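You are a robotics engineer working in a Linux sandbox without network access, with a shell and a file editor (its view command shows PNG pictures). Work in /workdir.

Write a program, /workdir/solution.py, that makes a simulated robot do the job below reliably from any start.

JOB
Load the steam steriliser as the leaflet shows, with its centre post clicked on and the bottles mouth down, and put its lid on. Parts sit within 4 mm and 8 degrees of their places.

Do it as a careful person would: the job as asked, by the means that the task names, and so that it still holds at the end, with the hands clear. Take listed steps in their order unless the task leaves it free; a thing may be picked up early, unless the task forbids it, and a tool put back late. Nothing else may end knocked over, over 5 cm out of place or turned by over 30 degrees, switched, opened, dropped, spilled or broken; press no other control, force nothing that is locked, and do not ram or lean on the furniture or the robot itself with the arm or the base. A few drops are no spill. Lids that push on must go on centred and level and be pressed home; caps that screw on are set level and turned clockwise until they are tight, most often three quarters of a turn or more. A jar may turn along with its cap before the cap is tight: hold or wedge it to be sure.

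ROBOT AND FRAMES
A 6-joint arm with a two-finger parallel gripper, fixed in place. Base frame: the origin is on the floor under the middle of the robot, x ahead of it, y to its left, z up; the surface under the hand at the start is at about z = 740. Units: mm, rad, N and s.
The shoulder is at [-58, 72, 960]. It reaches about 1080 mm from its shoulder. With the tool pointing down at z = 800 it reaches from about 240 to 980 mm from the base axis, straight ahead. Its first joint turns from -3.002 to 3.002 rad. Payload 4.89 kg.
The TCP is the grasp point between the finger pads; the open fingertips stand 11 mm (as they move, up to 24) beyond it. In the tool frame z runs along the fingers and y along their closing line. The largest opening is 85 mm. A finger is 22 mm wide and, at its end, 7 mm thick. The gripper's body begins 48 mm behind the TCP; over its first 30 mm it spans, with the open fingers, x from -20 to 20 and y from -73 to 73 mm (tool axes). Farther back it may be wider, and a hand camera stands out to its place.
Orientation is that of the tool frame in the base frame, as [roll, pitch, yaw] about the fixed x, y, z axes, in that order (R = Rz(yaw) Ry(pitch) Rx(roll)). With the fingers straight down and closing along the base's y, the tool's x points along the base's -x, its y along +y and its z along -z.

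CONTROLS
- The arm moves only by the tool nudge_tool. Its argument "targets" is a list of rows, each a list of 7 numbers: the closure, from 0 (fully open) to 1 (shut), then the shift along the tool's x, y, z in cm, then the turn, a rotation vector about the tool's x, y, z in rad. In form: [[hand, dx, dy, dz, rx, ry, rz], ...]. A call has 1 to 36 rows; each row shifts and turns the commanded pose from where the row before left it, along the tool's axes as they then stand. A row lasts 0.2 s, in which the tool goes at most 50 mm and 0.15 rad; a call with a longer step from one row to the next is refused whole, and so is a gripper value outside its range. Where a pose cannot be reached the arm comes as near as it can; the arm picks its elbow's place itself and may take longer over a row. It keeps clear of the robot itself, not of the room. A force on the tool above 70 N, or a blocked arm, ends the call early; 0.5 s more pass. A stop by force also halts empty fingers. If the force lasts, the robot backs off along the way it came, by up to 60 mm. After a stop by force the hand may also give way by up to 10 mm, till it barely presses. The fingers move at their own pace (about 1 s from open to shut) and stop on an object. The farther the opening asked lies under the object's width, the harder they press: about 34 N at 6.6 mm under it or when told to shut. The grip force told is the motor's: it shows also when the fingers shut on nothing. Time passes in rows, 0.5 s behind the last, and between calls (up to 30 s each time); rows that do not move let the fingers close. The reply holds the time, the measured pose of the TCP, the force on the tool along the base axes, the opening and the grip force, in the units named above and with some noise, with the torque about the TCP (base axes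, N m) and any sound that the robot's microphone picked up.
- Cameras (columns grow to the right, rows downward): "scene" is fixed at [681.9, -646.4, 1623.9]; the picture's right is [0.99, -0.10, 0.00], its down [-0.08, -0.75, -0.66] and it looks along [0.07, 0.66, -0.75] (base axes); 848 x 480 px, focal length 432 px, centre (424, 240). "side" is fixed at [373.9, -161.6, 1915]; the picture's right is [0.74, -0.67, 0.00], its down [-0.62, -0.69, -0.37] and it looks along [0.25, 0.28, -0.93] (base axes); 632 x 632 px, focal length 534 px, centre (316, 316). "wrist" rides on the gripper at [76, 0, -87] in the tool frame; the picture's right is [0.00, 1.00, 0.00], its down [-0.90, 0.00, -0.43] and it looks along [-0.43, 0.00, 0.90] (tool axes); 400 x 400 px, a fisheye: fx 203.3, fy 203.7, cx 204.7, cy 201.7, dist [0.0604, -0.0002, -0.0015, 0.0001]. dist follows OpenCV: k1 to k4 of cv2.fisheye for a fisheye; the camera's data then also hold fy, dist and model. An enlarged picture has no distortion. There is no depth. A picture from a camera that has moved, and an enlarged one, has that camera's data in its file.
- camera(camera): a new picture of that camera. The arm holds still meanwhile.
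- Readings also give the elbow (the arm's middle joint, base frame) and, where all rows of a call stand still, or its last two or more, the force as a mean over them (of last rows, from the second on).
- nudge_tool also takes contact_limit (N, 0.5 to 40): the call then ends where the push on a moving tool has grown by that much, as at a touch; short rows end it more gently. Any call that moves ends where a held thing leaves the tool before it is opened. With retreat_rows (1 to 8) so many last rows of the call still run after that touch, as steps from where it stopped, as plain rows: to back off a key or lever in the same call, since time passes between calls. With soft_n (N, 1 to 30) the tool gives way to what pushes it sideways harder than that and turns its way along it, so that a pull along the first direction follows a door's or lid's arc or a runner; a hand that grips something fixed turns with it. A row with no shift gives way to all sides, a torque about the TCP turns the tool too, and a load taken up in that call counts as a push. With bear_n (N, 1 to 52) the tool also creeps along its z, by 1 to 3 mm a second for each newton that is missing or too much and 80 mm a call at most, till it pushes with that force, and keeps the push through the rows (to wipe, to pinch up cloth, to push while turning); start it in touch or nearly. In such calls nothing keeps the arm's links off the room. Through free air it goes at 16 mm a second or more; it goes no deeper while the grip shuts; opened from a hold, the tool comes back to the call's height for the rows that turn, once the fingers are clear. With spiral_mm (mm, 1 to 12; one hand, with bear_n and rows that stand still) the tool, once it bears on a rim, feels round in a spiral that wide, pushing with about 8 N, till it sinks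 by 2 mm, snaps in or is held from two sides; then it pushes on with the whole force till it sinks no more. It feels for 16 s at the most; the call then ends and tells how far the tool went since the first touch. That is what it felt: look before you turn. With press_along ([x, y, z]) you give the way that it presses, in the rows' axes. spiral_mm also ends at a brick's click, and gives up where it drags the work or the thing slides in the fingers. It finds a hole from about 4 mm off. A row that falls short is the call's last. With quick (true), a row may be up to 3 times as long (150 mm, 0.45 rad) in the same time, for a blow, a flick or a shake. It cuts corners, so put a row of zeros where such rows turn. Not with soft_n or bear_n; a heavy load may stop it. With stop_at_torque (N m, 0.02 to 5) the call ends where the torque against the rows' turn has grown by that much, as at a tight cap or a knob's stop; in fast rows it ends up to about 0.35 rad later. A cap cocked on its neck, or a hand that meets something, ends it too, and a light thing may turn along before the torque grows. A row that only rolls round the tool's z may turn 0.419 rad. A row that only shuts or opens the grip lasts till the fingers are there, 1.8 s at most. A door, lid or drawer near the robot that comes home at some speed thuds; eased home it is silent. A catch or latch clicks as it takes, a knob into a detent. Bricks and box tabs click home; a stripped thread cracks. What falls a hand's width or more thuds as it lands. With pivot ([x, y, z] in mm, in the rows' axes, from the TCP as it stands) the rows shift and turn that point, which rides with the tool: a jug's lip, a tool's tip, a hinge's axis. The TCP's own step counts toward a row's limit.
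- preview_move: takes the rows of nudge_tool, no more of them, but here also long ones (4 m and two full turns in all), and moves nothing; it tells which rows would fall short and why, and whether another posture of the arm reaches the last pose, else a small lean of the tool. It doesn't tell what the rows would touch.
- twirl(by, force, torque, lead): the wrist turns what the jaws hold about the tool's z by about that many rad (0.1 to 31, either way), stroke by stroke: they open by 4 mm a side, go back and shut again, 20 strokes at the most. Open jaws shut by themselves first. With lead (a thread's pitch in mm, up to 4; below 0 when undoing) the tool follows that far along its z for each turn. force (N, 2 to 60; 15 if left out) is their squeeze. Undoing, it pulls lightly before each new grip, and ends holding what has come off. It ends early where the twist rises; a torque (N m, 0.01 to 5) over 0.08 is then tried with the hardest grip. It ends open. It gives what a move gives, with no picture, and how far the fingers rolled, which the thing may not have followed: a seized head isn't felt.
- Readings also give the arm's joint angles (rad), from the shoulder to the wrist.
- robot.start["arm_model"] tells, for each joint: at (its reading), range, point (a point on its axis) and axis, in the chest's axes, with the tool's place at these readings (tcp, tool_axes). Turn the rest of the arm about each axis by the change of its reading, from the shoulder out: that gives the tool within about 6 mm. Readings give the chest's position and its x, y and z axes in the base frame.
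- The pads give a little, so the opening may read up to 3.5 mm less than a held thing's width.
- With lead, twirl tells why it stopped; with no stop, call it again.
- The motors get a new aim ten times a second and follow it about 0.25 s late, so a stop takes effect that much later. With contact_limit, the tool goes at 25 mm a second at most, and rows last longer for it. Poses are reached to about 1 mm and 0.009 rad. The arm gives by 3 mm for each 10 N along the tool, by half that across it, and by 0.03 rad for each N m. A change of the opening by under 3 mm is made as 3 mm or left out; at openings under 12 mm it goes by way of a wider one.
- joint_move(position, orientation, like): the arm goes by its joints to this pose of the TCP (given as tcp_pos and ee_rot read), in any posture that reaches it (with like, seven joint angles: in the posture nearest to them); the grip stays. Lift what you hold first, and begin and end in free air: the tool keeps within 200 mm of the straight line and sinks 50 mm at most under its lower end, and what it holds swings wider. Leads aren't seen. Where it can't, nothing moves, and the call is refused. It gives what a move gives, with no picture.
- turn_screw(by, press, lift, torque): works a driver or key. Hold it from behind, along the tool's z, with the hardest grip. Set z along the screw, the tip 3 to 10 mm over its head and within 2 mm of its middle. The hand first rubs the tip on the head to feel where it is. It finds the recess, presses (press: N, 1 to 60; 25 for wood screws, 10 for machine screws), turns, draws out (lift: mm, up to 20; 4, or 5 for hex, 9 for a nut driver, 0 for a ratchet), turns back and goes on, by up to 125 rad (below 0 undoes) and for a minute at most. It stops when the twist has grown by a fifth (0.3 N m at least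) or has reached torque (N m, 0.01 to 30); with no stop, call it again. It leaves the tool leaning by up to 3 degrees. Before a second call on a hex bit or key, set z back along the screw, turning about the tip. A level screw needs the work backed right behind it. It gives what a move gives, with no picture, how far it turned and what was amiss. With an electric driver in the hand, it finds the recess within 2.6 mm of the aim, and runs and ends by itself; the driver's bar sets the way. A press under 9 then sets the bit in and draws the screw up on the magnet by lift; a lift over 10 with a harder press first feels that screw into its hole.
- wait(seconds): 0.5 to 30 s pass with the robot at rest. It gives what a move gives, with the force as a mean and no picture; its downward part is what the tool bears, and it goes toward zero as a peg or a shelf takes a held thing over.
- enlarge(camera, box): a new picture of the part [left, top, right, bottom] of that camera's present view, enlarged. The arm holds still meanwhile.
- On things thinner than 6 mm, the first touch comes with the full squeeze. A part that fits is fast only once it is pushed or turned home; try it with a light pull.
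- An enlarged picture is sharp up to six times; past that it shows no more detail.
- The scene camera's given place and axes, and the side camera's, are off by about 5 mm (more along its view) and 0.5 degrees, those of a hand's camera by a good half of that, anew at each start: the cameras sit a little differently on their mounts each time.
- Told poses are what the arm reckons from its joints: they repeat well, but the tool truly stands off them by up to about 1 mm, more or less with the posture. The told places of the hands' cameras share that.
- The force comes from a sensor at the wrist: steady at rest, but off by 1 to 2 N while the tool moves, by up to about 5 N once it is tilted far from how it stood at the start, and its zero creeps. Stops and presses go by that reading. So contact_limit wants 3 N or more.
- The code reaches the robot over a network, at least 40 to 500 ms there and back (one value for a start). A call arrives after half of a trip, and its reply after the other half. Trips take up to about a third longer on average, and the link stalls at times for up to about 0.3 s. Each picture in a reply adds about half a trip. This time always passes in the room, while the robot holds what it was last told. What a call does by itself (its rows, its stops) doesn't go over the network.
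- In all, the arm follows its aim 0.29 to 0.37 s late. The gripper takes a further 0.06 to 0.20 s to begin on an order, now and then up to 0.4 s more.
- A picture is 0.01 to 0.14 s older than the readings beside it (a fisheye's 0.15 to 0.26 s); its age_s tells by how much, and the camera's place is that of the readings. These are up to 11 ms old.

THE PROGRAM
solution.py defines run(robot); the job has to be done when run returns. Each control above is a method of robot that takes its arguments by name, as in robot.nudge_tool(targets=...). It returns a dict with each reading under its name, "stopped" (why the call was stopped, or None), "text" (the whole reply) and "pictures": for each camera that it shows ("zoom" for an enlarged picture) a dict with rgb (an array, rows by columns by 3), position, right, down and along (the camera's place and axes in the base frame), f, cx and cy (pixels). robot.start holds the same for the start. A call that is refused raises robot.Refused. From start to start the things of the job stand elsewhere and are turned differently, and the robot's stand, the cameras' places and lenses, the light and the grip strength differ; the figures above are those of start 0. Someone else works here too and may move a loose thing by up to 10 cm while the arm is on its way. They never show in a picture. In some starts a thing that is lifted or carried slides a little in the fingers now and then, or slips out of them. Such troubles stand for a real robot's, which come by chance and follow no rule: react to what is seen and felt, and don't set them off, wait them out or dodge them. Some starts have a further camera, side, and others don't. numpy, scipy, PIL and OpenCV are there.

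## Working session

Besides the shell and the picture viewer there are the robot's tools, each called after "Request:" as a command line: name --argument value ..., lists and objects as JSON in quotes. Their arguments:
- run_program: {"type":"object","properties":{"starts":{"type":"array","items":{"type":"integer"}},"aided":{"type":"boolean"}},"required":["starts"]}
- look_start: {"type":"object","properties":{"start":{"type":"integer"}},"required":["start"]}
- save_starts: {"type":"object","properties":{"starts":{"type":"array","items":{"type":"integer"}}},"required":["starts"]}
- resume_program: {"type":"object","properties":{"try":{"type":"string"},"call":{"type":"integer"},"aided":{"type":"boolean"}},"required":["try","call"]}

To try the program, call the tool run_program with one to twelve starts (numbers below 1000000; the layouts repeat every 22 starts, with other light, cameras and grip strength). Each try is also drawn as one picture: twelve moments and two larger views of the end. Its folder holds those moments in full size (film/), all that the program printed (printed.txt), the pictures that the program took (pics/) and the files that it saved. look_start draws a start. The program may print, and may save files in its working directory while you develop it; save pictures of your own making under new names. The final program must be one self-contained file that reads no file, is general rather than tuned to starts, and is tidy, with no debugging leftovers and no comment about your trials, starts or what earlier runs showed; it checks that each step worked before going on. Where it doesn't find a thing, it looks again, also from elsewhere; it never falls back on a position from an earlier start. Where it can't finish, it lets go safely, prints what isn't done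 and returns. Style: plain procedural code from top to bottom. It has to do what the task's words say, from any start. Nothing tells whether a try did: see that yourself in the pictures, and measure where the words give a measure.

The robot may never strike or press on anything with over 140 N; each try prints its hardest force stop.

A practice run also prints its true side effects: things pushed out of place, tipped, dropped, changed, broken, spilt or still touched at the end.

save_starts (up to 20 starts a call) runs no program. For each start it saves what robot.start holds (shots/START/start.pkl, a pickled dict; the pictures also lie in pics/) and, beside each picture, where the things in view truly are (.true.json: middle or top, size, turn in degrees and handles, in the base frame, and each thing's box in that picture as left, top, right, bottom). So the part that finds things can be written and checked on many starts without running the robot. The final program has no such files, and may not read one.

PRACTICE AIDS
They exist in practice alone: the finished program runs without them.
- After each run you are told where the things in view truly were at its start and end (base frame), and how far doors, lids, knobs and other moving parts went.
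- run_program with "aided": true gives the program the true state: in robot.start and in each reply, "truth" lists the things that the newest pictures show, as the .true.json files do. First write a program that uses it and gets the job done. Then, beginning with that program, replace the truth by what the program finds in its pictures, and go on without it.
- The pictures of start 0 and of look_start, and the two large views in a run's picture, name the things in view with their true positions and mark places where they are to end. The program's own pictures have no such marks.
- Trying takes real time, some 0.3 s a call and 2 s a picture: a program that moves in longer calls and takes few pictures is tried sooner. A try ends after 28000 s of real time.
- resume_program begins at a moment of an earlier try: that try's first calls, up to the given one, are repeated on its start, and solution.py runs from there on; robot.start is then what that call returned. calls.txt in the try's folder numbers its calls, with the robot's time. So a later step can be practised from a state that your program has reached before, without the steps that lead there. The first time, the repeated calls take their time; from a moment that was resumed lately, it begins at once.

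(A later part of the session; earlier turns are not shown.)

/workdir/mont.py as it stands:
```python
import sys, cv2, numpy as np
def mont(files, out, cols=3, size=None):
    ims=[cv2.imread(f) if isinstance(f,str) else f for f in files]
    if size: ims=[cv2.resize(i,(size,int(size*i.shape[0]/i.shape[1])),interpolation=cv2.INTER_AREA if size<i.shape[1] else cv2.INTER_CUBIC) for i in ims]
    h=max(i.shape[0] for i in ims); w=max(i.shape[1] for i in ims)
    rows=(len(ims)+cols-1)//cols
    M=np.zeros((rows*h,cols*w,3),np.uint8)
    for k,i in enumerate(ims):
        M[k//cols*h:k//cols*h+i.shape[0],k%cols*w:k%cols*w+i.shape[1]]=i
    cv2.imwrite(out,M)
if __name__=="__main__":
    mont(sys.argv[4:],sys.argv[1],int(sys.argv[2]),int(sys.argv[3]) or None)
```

View /workdir/tmp/a.png

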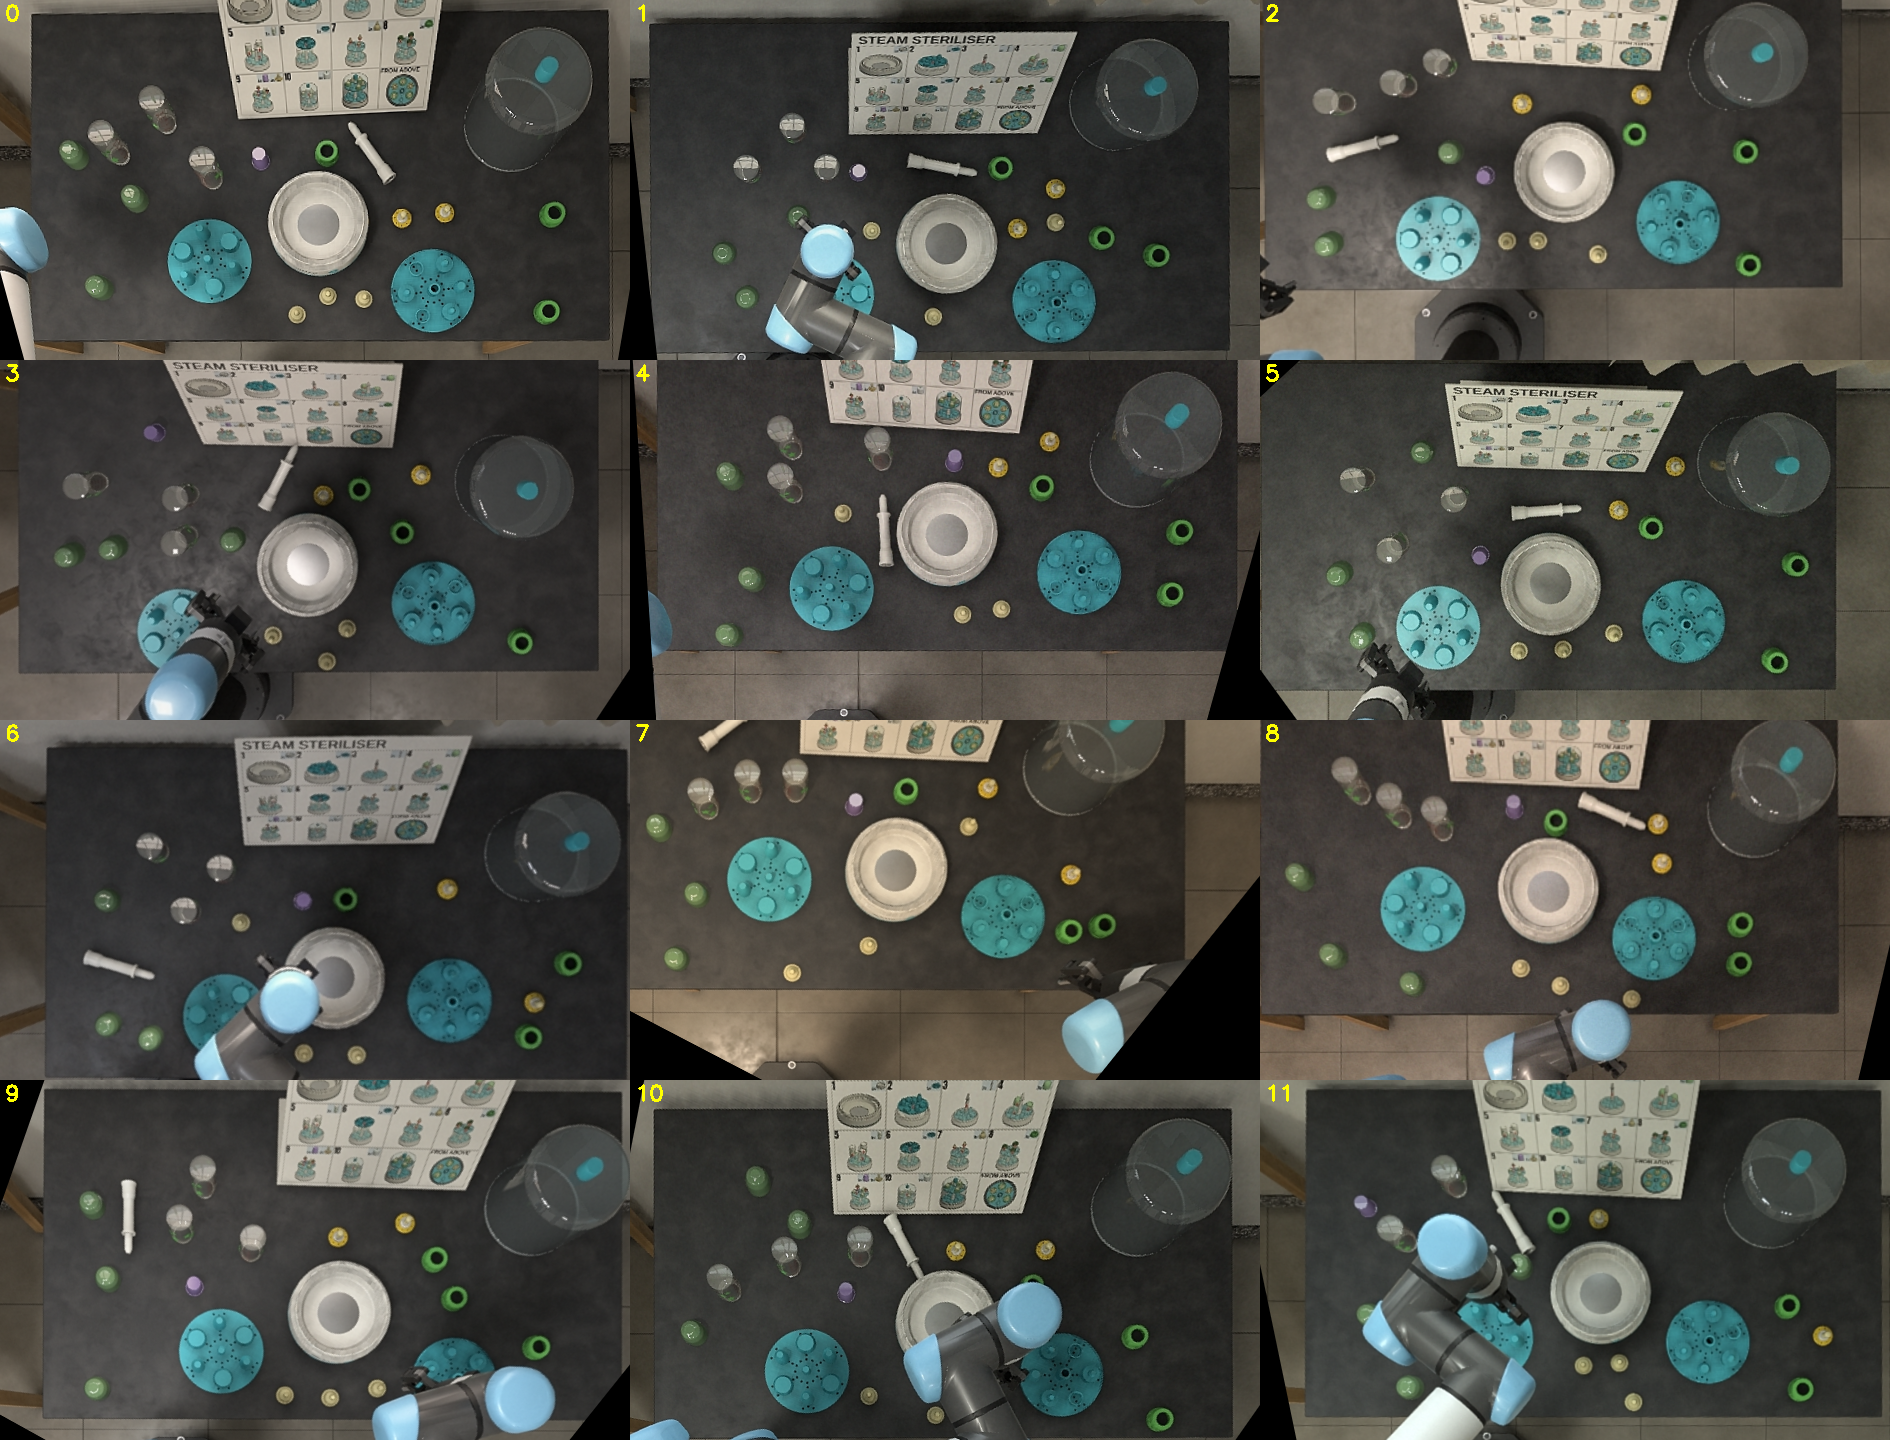

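View /workdir/tmp/b.png

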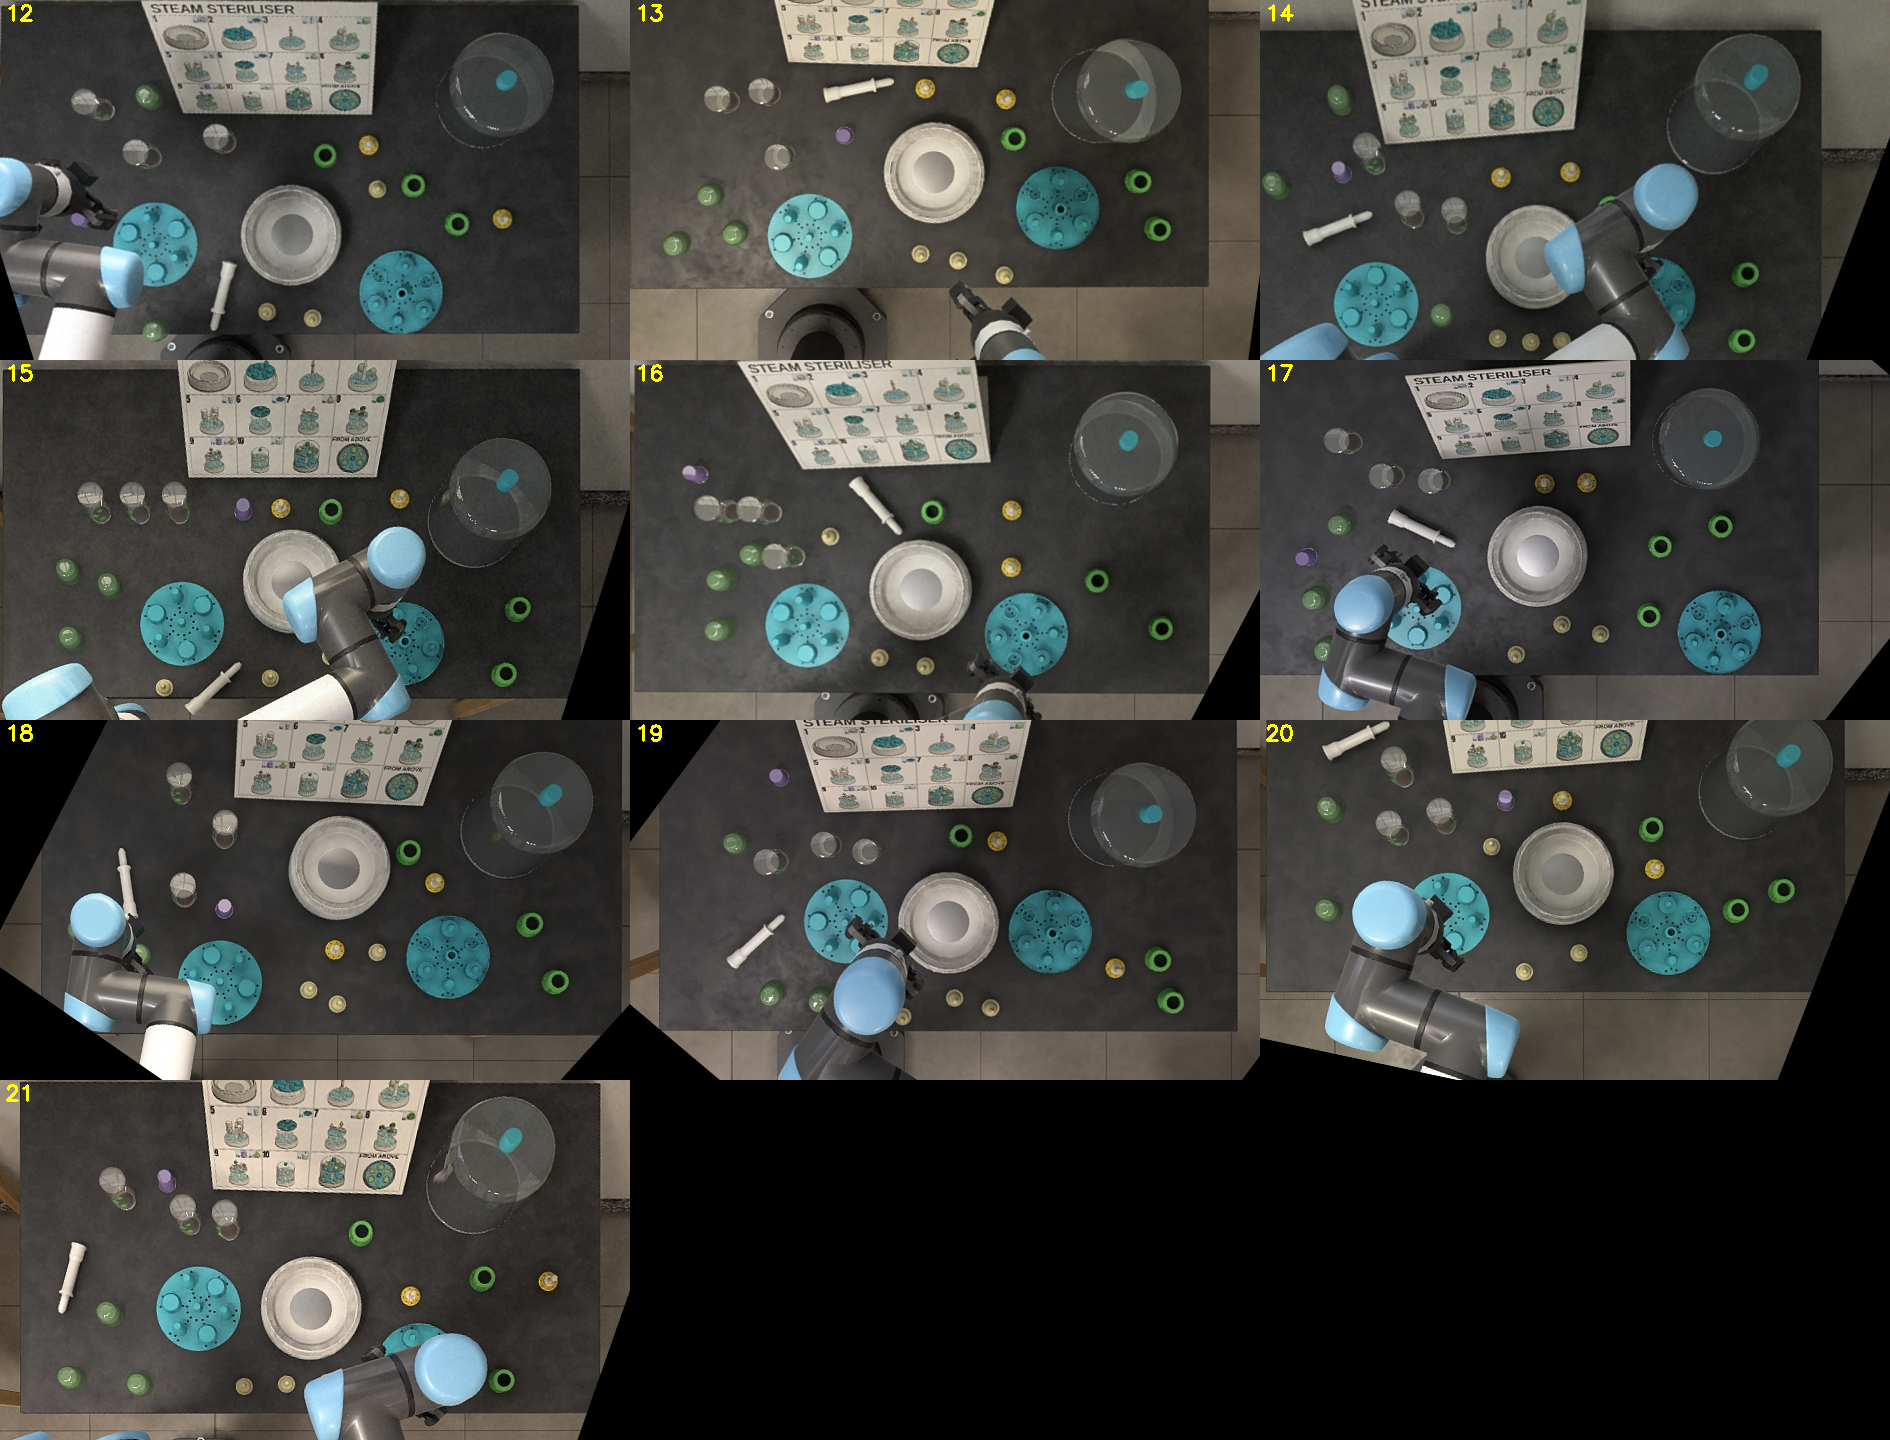

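View /workdir/tmp/c.png

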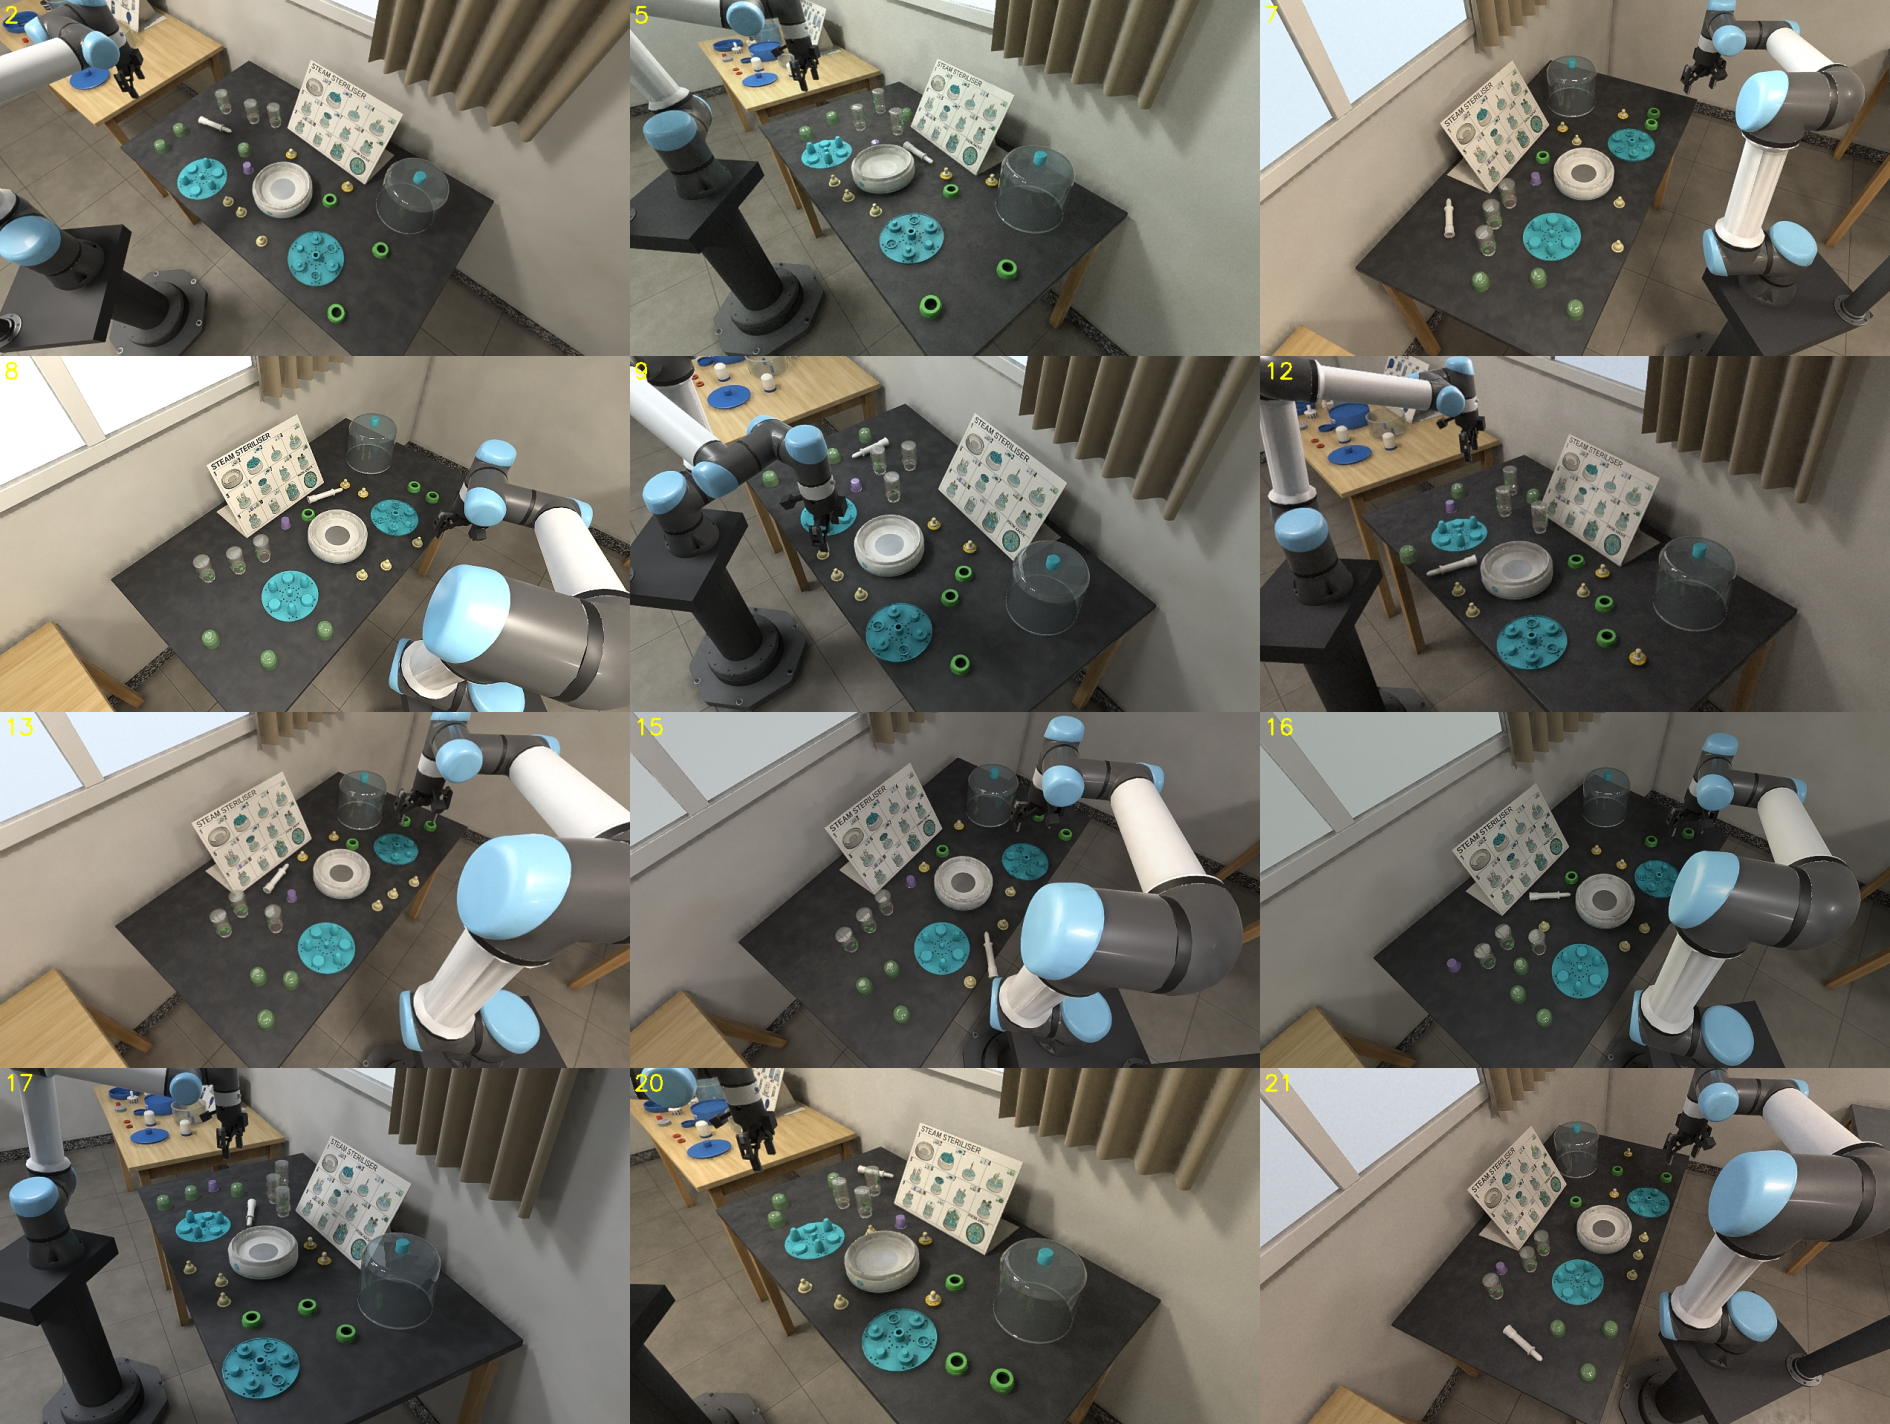

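```bash
cd /workdir; grep lid overview.txt | awk '{print $NF}' | sort -n | tr '\n' ' '; cat > solution.py <<'E'
import numpy as np, pickle, time
from scipy.spatial.transform import Rotation as Ro
def down(yaw,tilt=0):
    return Ro.from_euler('z',yaw).as_matrix()@np.diag([-1.,1,-1])@Ro.from_euler('y',tilt).as_matrix()
S={}
def pose(r): return np.array(r['tcp_pos']),Ro.from_euler('xyz',r['ee_rot']).as_matrix()
def go(robot,p1,R1,hand=0,**k):
    p,R=pose(S['r']); p1=np.array(p1,float)
    rv=Ro.from_matrix(R.T@R1).as_rotvec()
    n=int(max(np.ceil(np.linalg.norm(p1-p)/45),np.ceil(np.linalg.norm(rv)/0.14),1))
    rows=[]
    for i in range(n):
        Ri=R@Ro.from_rotvec(rv*i/n).as_matrix()
        rows.append([hand,*(Ri.T@(p1-p)/n/10),*(rv/n)])
    rows.append([hand,0,0,0,0,0,0])
    t=time.time()
    r=robot.nudge_tool(targets=[[float(a) for a in q] for q in rows],**k); S['r']=r
    p,R=pose(r)
    print('go',len(rows),'real',round(time.time()-t,1),'t',r['t'],'err',np.round(p-p1,2),np.round(Ro.from_matrix(R@R1.T).as_rotvec(),4),list(r['pictures']),r['force'])
    return r
def box(pic,P,half):
    d=P-pic['position']; x,y,z=d@pic['right'],d@pic['down'],d@pic['along']
    th=np.arctan2(np.hypot(x,y),z); k=pic['dist']; td=th*(1+k[0]*th**2+k[1]*th**4+k[2]*th**6+k[3]*th**8)
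    u=pic['cx']+pic['f']*td*x/np.hypot(x,y); v=pic['cy']+pic['fy']*td*y/np.hypot(x,y)
    return [int(u-half),int(v-half),int(u+half),int(v+half)]
def run(robot):
    S['r']=robot.start
    print([t['name'] for t in robot.start['truth']['things']] if isinstance(robot.start['truth'],dict) else [t['name'] for t in robot.start['truth']])
    log=[]
    P=np.array([405,256,745.])
    for yaw,h,tilt in ((0,200,0),(1.57,200,0),(3.0,200,0),(0,120,0),(-1.57,200,0)):
        r=go(robot,P+[0,0,h],down(yaw,tilt))
        if yaw==0 and h==200: print(r['text'])
        t=time.time()
        w=robot.camera(camera='wrist'); print('cam',time.time()-t,[k for k in w])
        t=time.time()
        z=robot.enlarge(camera='wrist',box=box(w['pictures']['wrist'],P,80)); print('zoom',time.time()-t,z['text'][:200])
        r2=robot.wait(seconds=0.5); print(r2['tcp_pos'],r['tcp_pos'],r2['ee_rot'],r['ee_rot'])
        log.append((r2,w,z))
    for b in ([0,0,200,200],[100,100,300,300],[0,100,400,300],[150,150,250,250],[180,180,220,220],[50,50,350,350]):
        z=robot.enlarge(camera='wrist',box=b); p=z['pictures']['zoom']; print(b,p['rgb'].shape,p['f'],p['cx'],p['cy'],p['along'],w['pictures']['wrist']['along'])
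    r=go(robot,[600,100,1000],down(0,0))
    r=go(robot,[600,100,1000],down(0,0),hand=1); print(r['finger_gap'],r['finger_force'])
    r=robot.wait(seconds=1); print(r['text'])
    print(robot.preview_move(targets=[[0,-50,0,0,0,0,0]])['text'])
    pickle.dump(log,open('log.pkl','wb'))
E
```

```text
926 946 1008 1009 1019 1025 1028 1031 1031 1034 1034 1036 1043 1051 1056 1060 1062 1072 1075 1076 1081 1085 
```

Request:
run_program --starts '[0]' --aided true

```text
start 0: the program ran to its end; ended at 36 s after 30 calls; force stops 0; side effects: none; picture: runs/005_start0/film.png
truly, at the start (base frame, mm): steriliser base middle [629.0, 134.0, 772.0], turned -45.0 degrees; bottle rack middle [405.0, 256.0, 763.0], turned -33.0 degrees; teat deck middle [709.0, -144.0, 756.0], turned 53.0 degrees; steriliser lid middle [1096.0, -6.0, 845.0], turned -132.0 degrees; washed bottle middle [539.0, 379.0, 793.0], turned 121.0 degrees; washed cover middle [191.0, 384.0, 764.0], turned -112.0 degrees; washed teat middle [459.0, 33.0, 758.0], turned 117.0 degrees; washed ring middle [854.0, -356.0, 750.0], turned -117.0 degrees; washed bottle middle [554.0, 541.0, 793.0], turned 174.0 degrees; washed cover middle [386.0, 469.0, 764.0], turned 66.0 degrees; washed teat middle [537.0, 13.0, 758.0], turned -169.0 degrees; washed ring middle [1016.0, -212.0, 750.0], turned -133.0 degrees; washed bottle middle [431.0, 565.0, 793.0], turned -148.0 degrees; washed cover middle [359.0, 633.0, 764.0], turned 154.0 degrees; washed teat middle [589.0, -48.0, 758.0], turned 147.0 degrees; washed ring middle [760.0, 239.0, 750.0], turned 160.0 degrees
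truly, at the end (base frame, mm): steriliser base middle [629.0, 134.0, 772.0], turned -45.0 degrees; bottle rack middle [405.0, 256.0, 763.0], turned -33.0 degrees; teat deck middle [709.0, -144.0, 756.0], turned 53.0 degrees; steriliser lid middle [1096.0, -6.0, 845.0], turned -132.0 degrees; washed bottle middle [539.0, 379.0, 793.0], turned 121.0 degrees; washed cover middle [191.0, 384.0, 764.0], turned -112.0 degrees; washed teat middle [459.0, 33.0, 758.0], turned 117.0 degrees; washed ring middle [854.0, -356.0, 750.0], turned -117.0 degrees; washed bottle middle [554.0, 541.0, 793.0], turned 174.0 degrees; washed cover middle [386.0, 469.0, 764.0], turned 66.0 degrees; washed teat middle [537.0, 13.0, 758.0], turned -169.0 degrees; washed ring middle [1016.0, -212.0, 750.0], turned -133.0 degrees; washed bottle middle [431.0, 565.0, 793.0], turned -148.0 degrees; washed cover middle [359.0, 633.0, 764.0], turned 154.0 degrees; washed teat middle [589.0, -48.0, 758.0], turned 147.0 degrees; washed ring middle [760.0, 239.0, 750.0], turned 160.0 degrees
aken', 'truth', 'pictures']
zoom 0.8000280857086182 2.16 times; it has an f, cx and cy of its own
[404.7, 256.1, 945.0] [404.7, 256.1, 945.0] [-3.14, 0.0, -1.569] [-3.14, 0.0, -1.567]
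go 12 real 1.8 t 13.1 err [-0.3  0.3  0. ] [ 0.0007  0.0019 -0.0034] [] [-0.3, -0.3, 0.0]
cam 1.6087160110473633 ['stopped', 'text', 'taken', 'truth', 'pictures']
zoom 0.9163134098052979 2.16 times; it has an f, cx and cy of its own
[404.7, 256.3, 945.0] [404.7, 256.3, 945.0] [3.142, 0.002, -0.146] [3.142, 0.002, -0.145]
go 23 real 4.0 t 20.4 err [-0.1  0.6  0.4] [-0.0004  0.002   0.0036] [] [-0.1, -0.4, 0.5]
cam 1.5466911792755127 ['stopped', 'text', 'taken', 'truth', 'pictures']
zoom 0.8449552059173584 2.23 times; it has an f, cx and cy of its own
[405.0, 256.6, 865.4] [404.9, 256.6, 865.4] [3.142, -0.002, -3.138] [3.142, -0.002, -3.138]
go 13 real 2.7 t 25.8 err [-0.1  0.4  0. ] [-0.005  -0.0066 -0.0026] [] [-0.5, -0.1, -0.1]
cam 1.6473503112792969 ['stopped', 'text', 'taken', 'truth', 'pictures']
zoom 1.2454555034637451 2.16 times; it has an f, cx and cy of its own
[404.9, 256.4, 944.9] [404.9, 256.4, 945.0] [3.136, 0.004, 1.569] [3.135, 0.005, 1.569]
[0, 0, 200, 200] (400, 400, 3) 187.3 401.4 401.4 [ 0.0056 -0.4323 -0.9017] [ 0.0054 -0.4323 -0.9017]
[100, 100, 300, 300] (400, 400, 3) 350.2 210.6 203.7 [ 0.0056 -0.4323 -0.9017] [ 0.0054 -0.4323 -0.9017]
[0, 100, 400, 300] (400, 400, 3) 132.2 208.7 201.9 [ 0.0056 -0.4323 -0.9017] [ 0.0054 -0.4323 -0.9017]
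[150, 150, 250, 250] (400, 400, 3) 785.3 219.4 206.9 [ 0.0056 -0.4323 -0.9017] [ 0.0054 -0.4323 -0.9017]
[180, 180, 220, 220] (400, 400, 3) 1492.2 234.8 212.5 [ 0.0056 -0.4323 -0.9017] [ 0.0054 -0.4323 -0.9017]
[50, 50, 350, 350] (400, 400, 3) 184.7 208.9 203.1 [ 0.0056 -0.4323 -0.9017] [ 0.0054 -0.4323 -0.9017]
go 13 real 2.6 t 33.0 err [-0.1 -0.3 -1.3] [0.0036 0.002  0.0026] [] [-0.4, -0.5, -0.2]
go 2 real 1.8 t 34.3 err [-0.1  0.   0.6] [0.0016 0.002  0.0026] [] [-0.4, -0.7, -0.2]
13.9 1.0
t: 36.0
tcp_pos: [599.9, 100.0, 1000.6]
ee_rot: [3.14, -0.002, -3.139]
force: [-0.2, -0.9, 0.0]
mean force: [-0.29, -0.73, -0.13]
moment: [0.15, -0.02, 0.01]
finger_gap: 0.0
finger_force: 22.0
joint angles: [-0.065, 0.155, 0.0, 1.773, 1.927, 1.569, -0.065]
elbow: [126.0, 2.9, 1379.8]
chest position: [0.0, 0.0, 960.0]
chest axes: [[1.0, 0.0, 0.0], [0.0, 1.0, 0.0], [0.0, 0.0, 1.0]]
would fall short: row 1 (row 1: joint 3 at its end (1 is at the shoulder); short by 167.0 mm and 0.0 rad; no clear posture reaches the last pose from here)
```

```bash
cd /workdir; head -24 runs/005_start0/printed.txt | cut -c1-400; ls runs/005_start0/pics | grep png | tr '\n' ' '; P=runs/005_start0/pics;  python3 mont.py tmp/a.png 4 0 $(ls $P/*.png | grep -v 000_ | head -12)
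```

```text
['steriliser base', 'bottle rack', 'teat deck', 'steriliser lid', 'washed bottle', 'washed cover', 'washed teat', 'washed ring', 'washed bottle', 'washed cover', 'washed teat', 'washed ring', 'washed bottle', 'washed cover', 'washed teat', 'washed ring']
go 8 real 1.8 t 2.5 err [-0.3 -0.2 -0.2] [-0.0006  0.002  -0.0004] [] [-0.7, 0.0, 1.0]
t: 2.5
tcp_pos: [404.7, 255.8, 944.8]
ee_rot: [-3.141, -0.002, -3.142]
force: [-0.7, 0.0, 1.0]
moment: [0.03, -0.11, 0.03]
finger_gap: 85.2
finger_force: 0.0
joint angles: [0.321, -0.072, 0.0, 2.169, 2.094, 1.571, 0.321]
elbow: [28.9, -2.9, 1384.0]
joints allow a turn about the tool's z of: [2.618, -3.316]
chest position: [0.0, 0.0, 960.0]
chest axes: [[1.0, -0.0001, 0.0], [0.0001, 1.0, 0.0], [0.0, 0.0, 1.0]]
cam 1.4388420581817627 ['stopped', 'text', 'taken', 'truth', 'pictures']
zoom 1.1085710525512695 2.16 times; it has an f, cx and cy of its own
[404.6, 256.0, 944.8] [404.7, 255.8, 944.8] [-3.14, 0.0, -3.142] [-3.141, -0.002, -3.142]
go 13 real 2.3 t 7.9 err [-0.3  0.1  0. ] [ 0.     -0.0016  0.0046] [] [0.0, -0.6, 0.4]
cam 1.7625401020050049 ['stopped', 'text', 'taken', 'truth', 'pictures']
zoom 0.8000280857086182 2.16 times; it has an f, cx and cy of its own
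[404.7, 256.1, 945.0] [404.7, 256.1, 945.0] [-3.14, 0.0, -1.569] [-3.14, 0.0, -1.567]
go 12 real 1.8 t 13.1 err [-0.3  0.3  0. ] [ 0.0007  0.0019 -0.0034] [] [-0.3, -0.3, 0.0]
cam 1.6087160110473633 ['stopped', 'text', 'taken', 'truth', 'pictures']
zoom 0.9163134098052979 2.16 times; it has an f, cx and cy of its own
000_scene.png 000_side.png 000_wrist.png 002_wrist.png 003_zoom.png 007_wrist.png 008_zoom.png 012_wrist.png 013_zoom.png 017_wrist.png 018_zoom.png 022_wrist.png 023_zoom.png 025_zoom.png 026_zoom.png 027_zoom.png 028_zoom.png 029_zoom.png 030_zoom.png 
```

View /workdir/tmp/a.png

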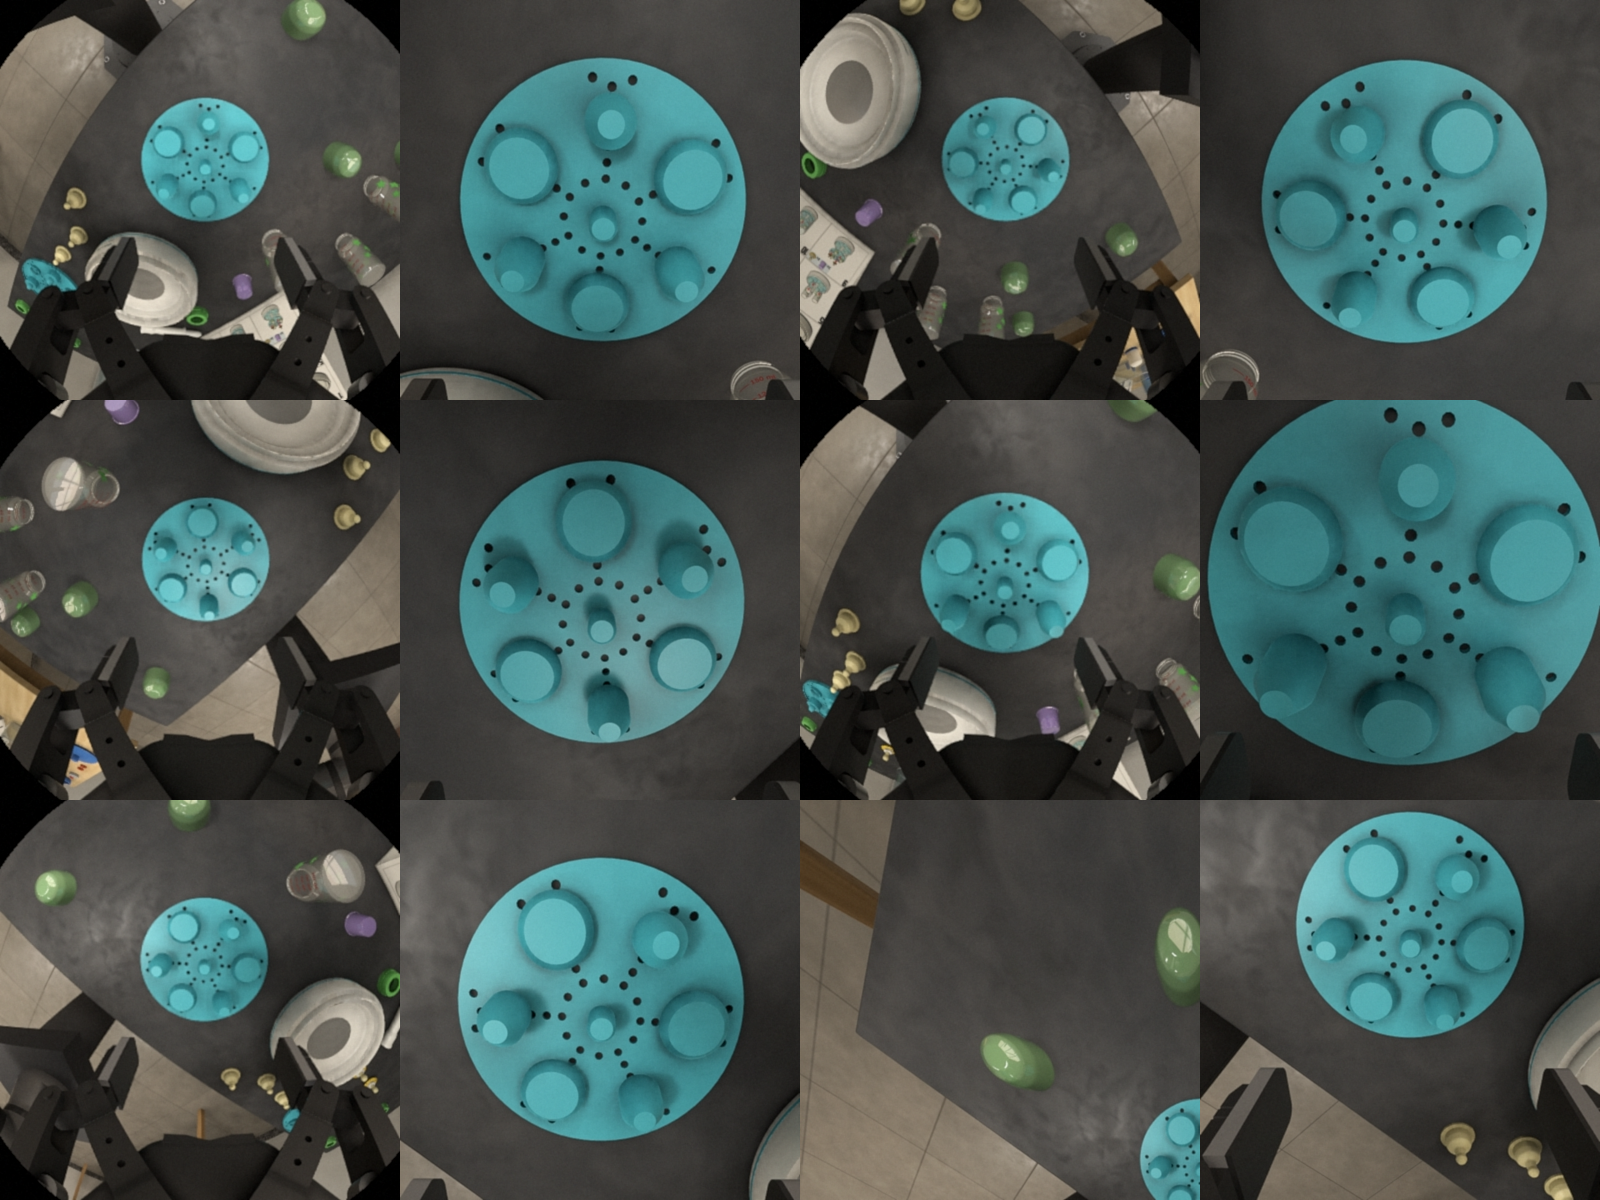

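View /workdir/runs/005_start0/film.png

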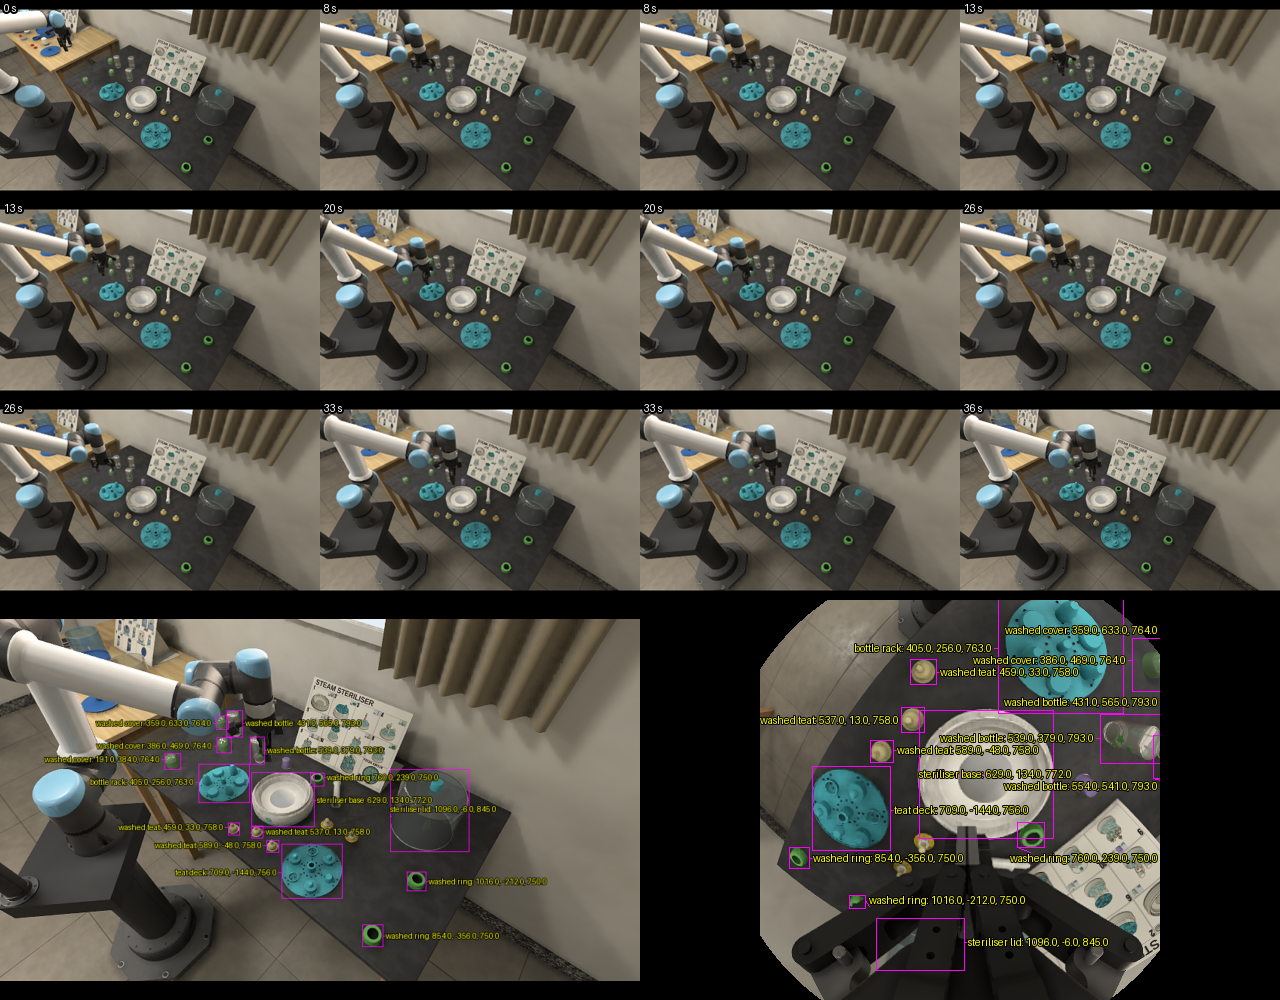

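```bash
cd /workdir; cat > exp_lib.py <<'E'
import numpy as np, pickle, time, cv2
from scipy.spatial.transform import Rotation as Ro
S={}
def down(yaw,tilt=0):
    # camera looks toward azimuth yaw; tilt>0 swings the fingers toward that azimuth
    return Ro.from_euler('z',yaw).as_matrix()@Ro.from_euler('y',-tilt).as_matrix()@np.diag([-1.,1,-1])
def pose(r): return np.array(r['tcp_pos']),Ro.from_euler('xyz',r['ee_rot']).as_matrix()
def yawtilt(R):
    y=R[:,1]; yaw=np.arctan2(-y[0],y[1]); f=np.array([np.cos(yaw),np.sin(yaw),0]); return yaw,np.arctan2(R[:,2]@f,-R[2,2])
def go(robot,p1,yaw,tilt=0,hand=0,**k):
    p,R=pose(S['r']); p1=np.array(p1,float)
    y0,t0=yawtilt(R); a=np.arctan2(p[1],p[0]); y0=(y0-a+np.pi)%(2*np.pi)-np.pi+a
    n=int(max(np.ceil(np.linalg.norm(p1-p)/45),np.ceil(np.hypot(yaw-y0,tilt-t0)/0.13),1))
    rows=[]; Ri=R
    for i in range(1,n+1):
        Rn=down(y0+(yaw-y0)*i/n,t0+(tilt-t0)*i/n)
        rows.append([hand,*(Ri.T@(p1-p)/n/10),*Ro.from_matrix(Ri.T@Rn).as_rotvec()]); Ri=Rn
    rows+= [[hand,0,0,0,0,0,0]]*2
    while rows:
        r=robot.nudge_tool(targets=[[float(a) for a in q] for q in rows[:36]],**k); S['r']=r; rows=rows[36:]
    p,R=pose(r)
    if r['stopped'] or np.linalg.norm(p-p1)>2: print('short',p1,p,r['stopped'])
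    return r
def fish(pic,d):
    x,y,z=d; th=np.arctan2(np.hypot(x,y),z); k=pic['dist']; td=th*(1+k[0]*th**2+k[1]*th**4+k[2]*th**6+k[3]*th**8)
    return pic['cx']+pic['f']*td*x/np.hypot(x,y), pic['cy']+pic['fy']*td*y/np.hypot(x,y)
def zoom(robot,P,rad,tag):
    p,R=pose(S['r']); w=robot.start['pictures']['wrist']; p0,R0=pose(robot.start)
    M=np.array([w['right'],w['down'],w['along']])@R0; c=R0.T@(w['position']-p0)
    d=M@(R.T@(np.array(P)-p)-c); u,v=fish(w,d+1e-6); h=max(34,205*np.arcsin(min(rad/np.linalg.norm(d),.9)))
    u=np.clip(u,h,400-h); v=np.clip(v,h,400-h)
    z=robot.enlarge(camera='wrist',box=[int(u-h),int(v-h),int(u+h),int(v+h)])
    S.setdefault('log',[]).append((tag,np.array(P),z['pictures']['zoom'],S['r']['tcp_pos'],S['r']['ee_rot']))
def look(robot,P,D,el,az,rad,tag):
    el=np.radians(el); az=np.radians(az); tilt=np.pi/2-el-0.446
    cam=np.array(P)+D*np.array([-np.cos(el)*np.cos(az),-np.cos(el)*np.sin(az),np.sin(el)])
    tcp=cam-down(az,tilt)@[76.5,0,-87]
    p,R=pose(S['r'])
    if np.linalg.norm(p[:2]-tcp[:2])>30:
        go(robot,[p[0],p[1],max(p[2],960)],*S.get('yt',(0,0))); go(robot,[tcp[0],tcp[1],max(tcp[2],960)],az,tilt)
    go(robot,tcp,az,tilt); S['yt']=(az,tilt)
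    zoom(robot,P,rad,tag)
E
cat exp_lib.py > solution.py; cat >> solution.py <<'E'
def run(robot):
    S['r']=robot.start
    P=[405,256,750]
    for el,az,D in ((75,30,260),(75,120,260),(75,200,260),(75,-60,260),(75,-130,260),(64,30,190),(35,30,260),(25,50,260)): look(robot,P,D,el,az,110,'rack')
    look(robot,[405,256,760],200,25,50,30,'stub')
    P=[709,-144,750]
    for el,az,D in ((75,0,260),(75,90,260),(35,0,260),(22,20,260)): look(robot,P,D,el,az,110,'deck')
    look(robot,P,190,80,0,30,'hub')
    P=[629,134,780]
    for el,az,D in ((80,10,300),(45,20,300),(20,30,320)): look(robot,P,D,el,az,130,'base')
    for name,P,az,rad in (('teat',[459,33,758],20,30),('cover',[386,469,764],70,40),('ring',[854,-356,750],-20,38),('soother',[752,10,758],-10,32),('cup',[650,330,758],40,32),('bottle',[539,379,793],40,70)):
        for el,D in ((20,200),(45,200),(80,220)):
            if name in('soother','cup') and el==20: el=28; D=220
            if name=='bottle': D+=40
            look(robot,P,D,el,az,rad,name)
    for el,az,D in ((80,15,260),(80,100,260),(50,0,280)): look(robot,[825,150,755],D,el,az,105,'post')
    for el,az,D in ((15,-10,420),(35,0,420)): 
        look(robot,[1096,-6,845],D,el,az,170,'lid'); zoom(robot,[1096,-6,935],30,'knob'); zoom(robot,[1000,0,745],40,'lidrim')
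    go(robot,[700,-100,1000],0,0)
    sc=robot.start['pictures']['scene']
    for hand,yaw in ((0,0),(0,1.57),(0.6,1.57),(1,1.57)):
        go(robot,[700,-200,1150],yaw-0.1,0,hand); r=robot.wait(seconds=1); print(hand,r['finger_gap'])
        d=np.array([700,-200,1210])-sc['position']; u=sc['cx']+sc['f']*(d@sc['right'])/(d@sc['along']); v=sc['cy']+sc['f']*(d@sc['down'])/(d@sc['along'])
        z=robot.enlarge(camera='scene',box=[int(u-100),int(v-80),int(u+100),int(v+70)])
        S['log'].append(('hand',np.array([700,-200,1210]),z['pictures']['zoom'],r['tcp_pos'],r['ee_rot']))
    for hand in (0.9,0.8,0.7,0.6,0.5,0.4,0.3,0.2,0.1,0):
        r=robot.nudge_tool(targets=[[hand,0,0,0,0,0,0]]*4); print(hand,r['finger_gap'],r['t'])
    pickle.dump(S['log'],open('log.pkl','wb'))
E
```

```text
(no output)
```

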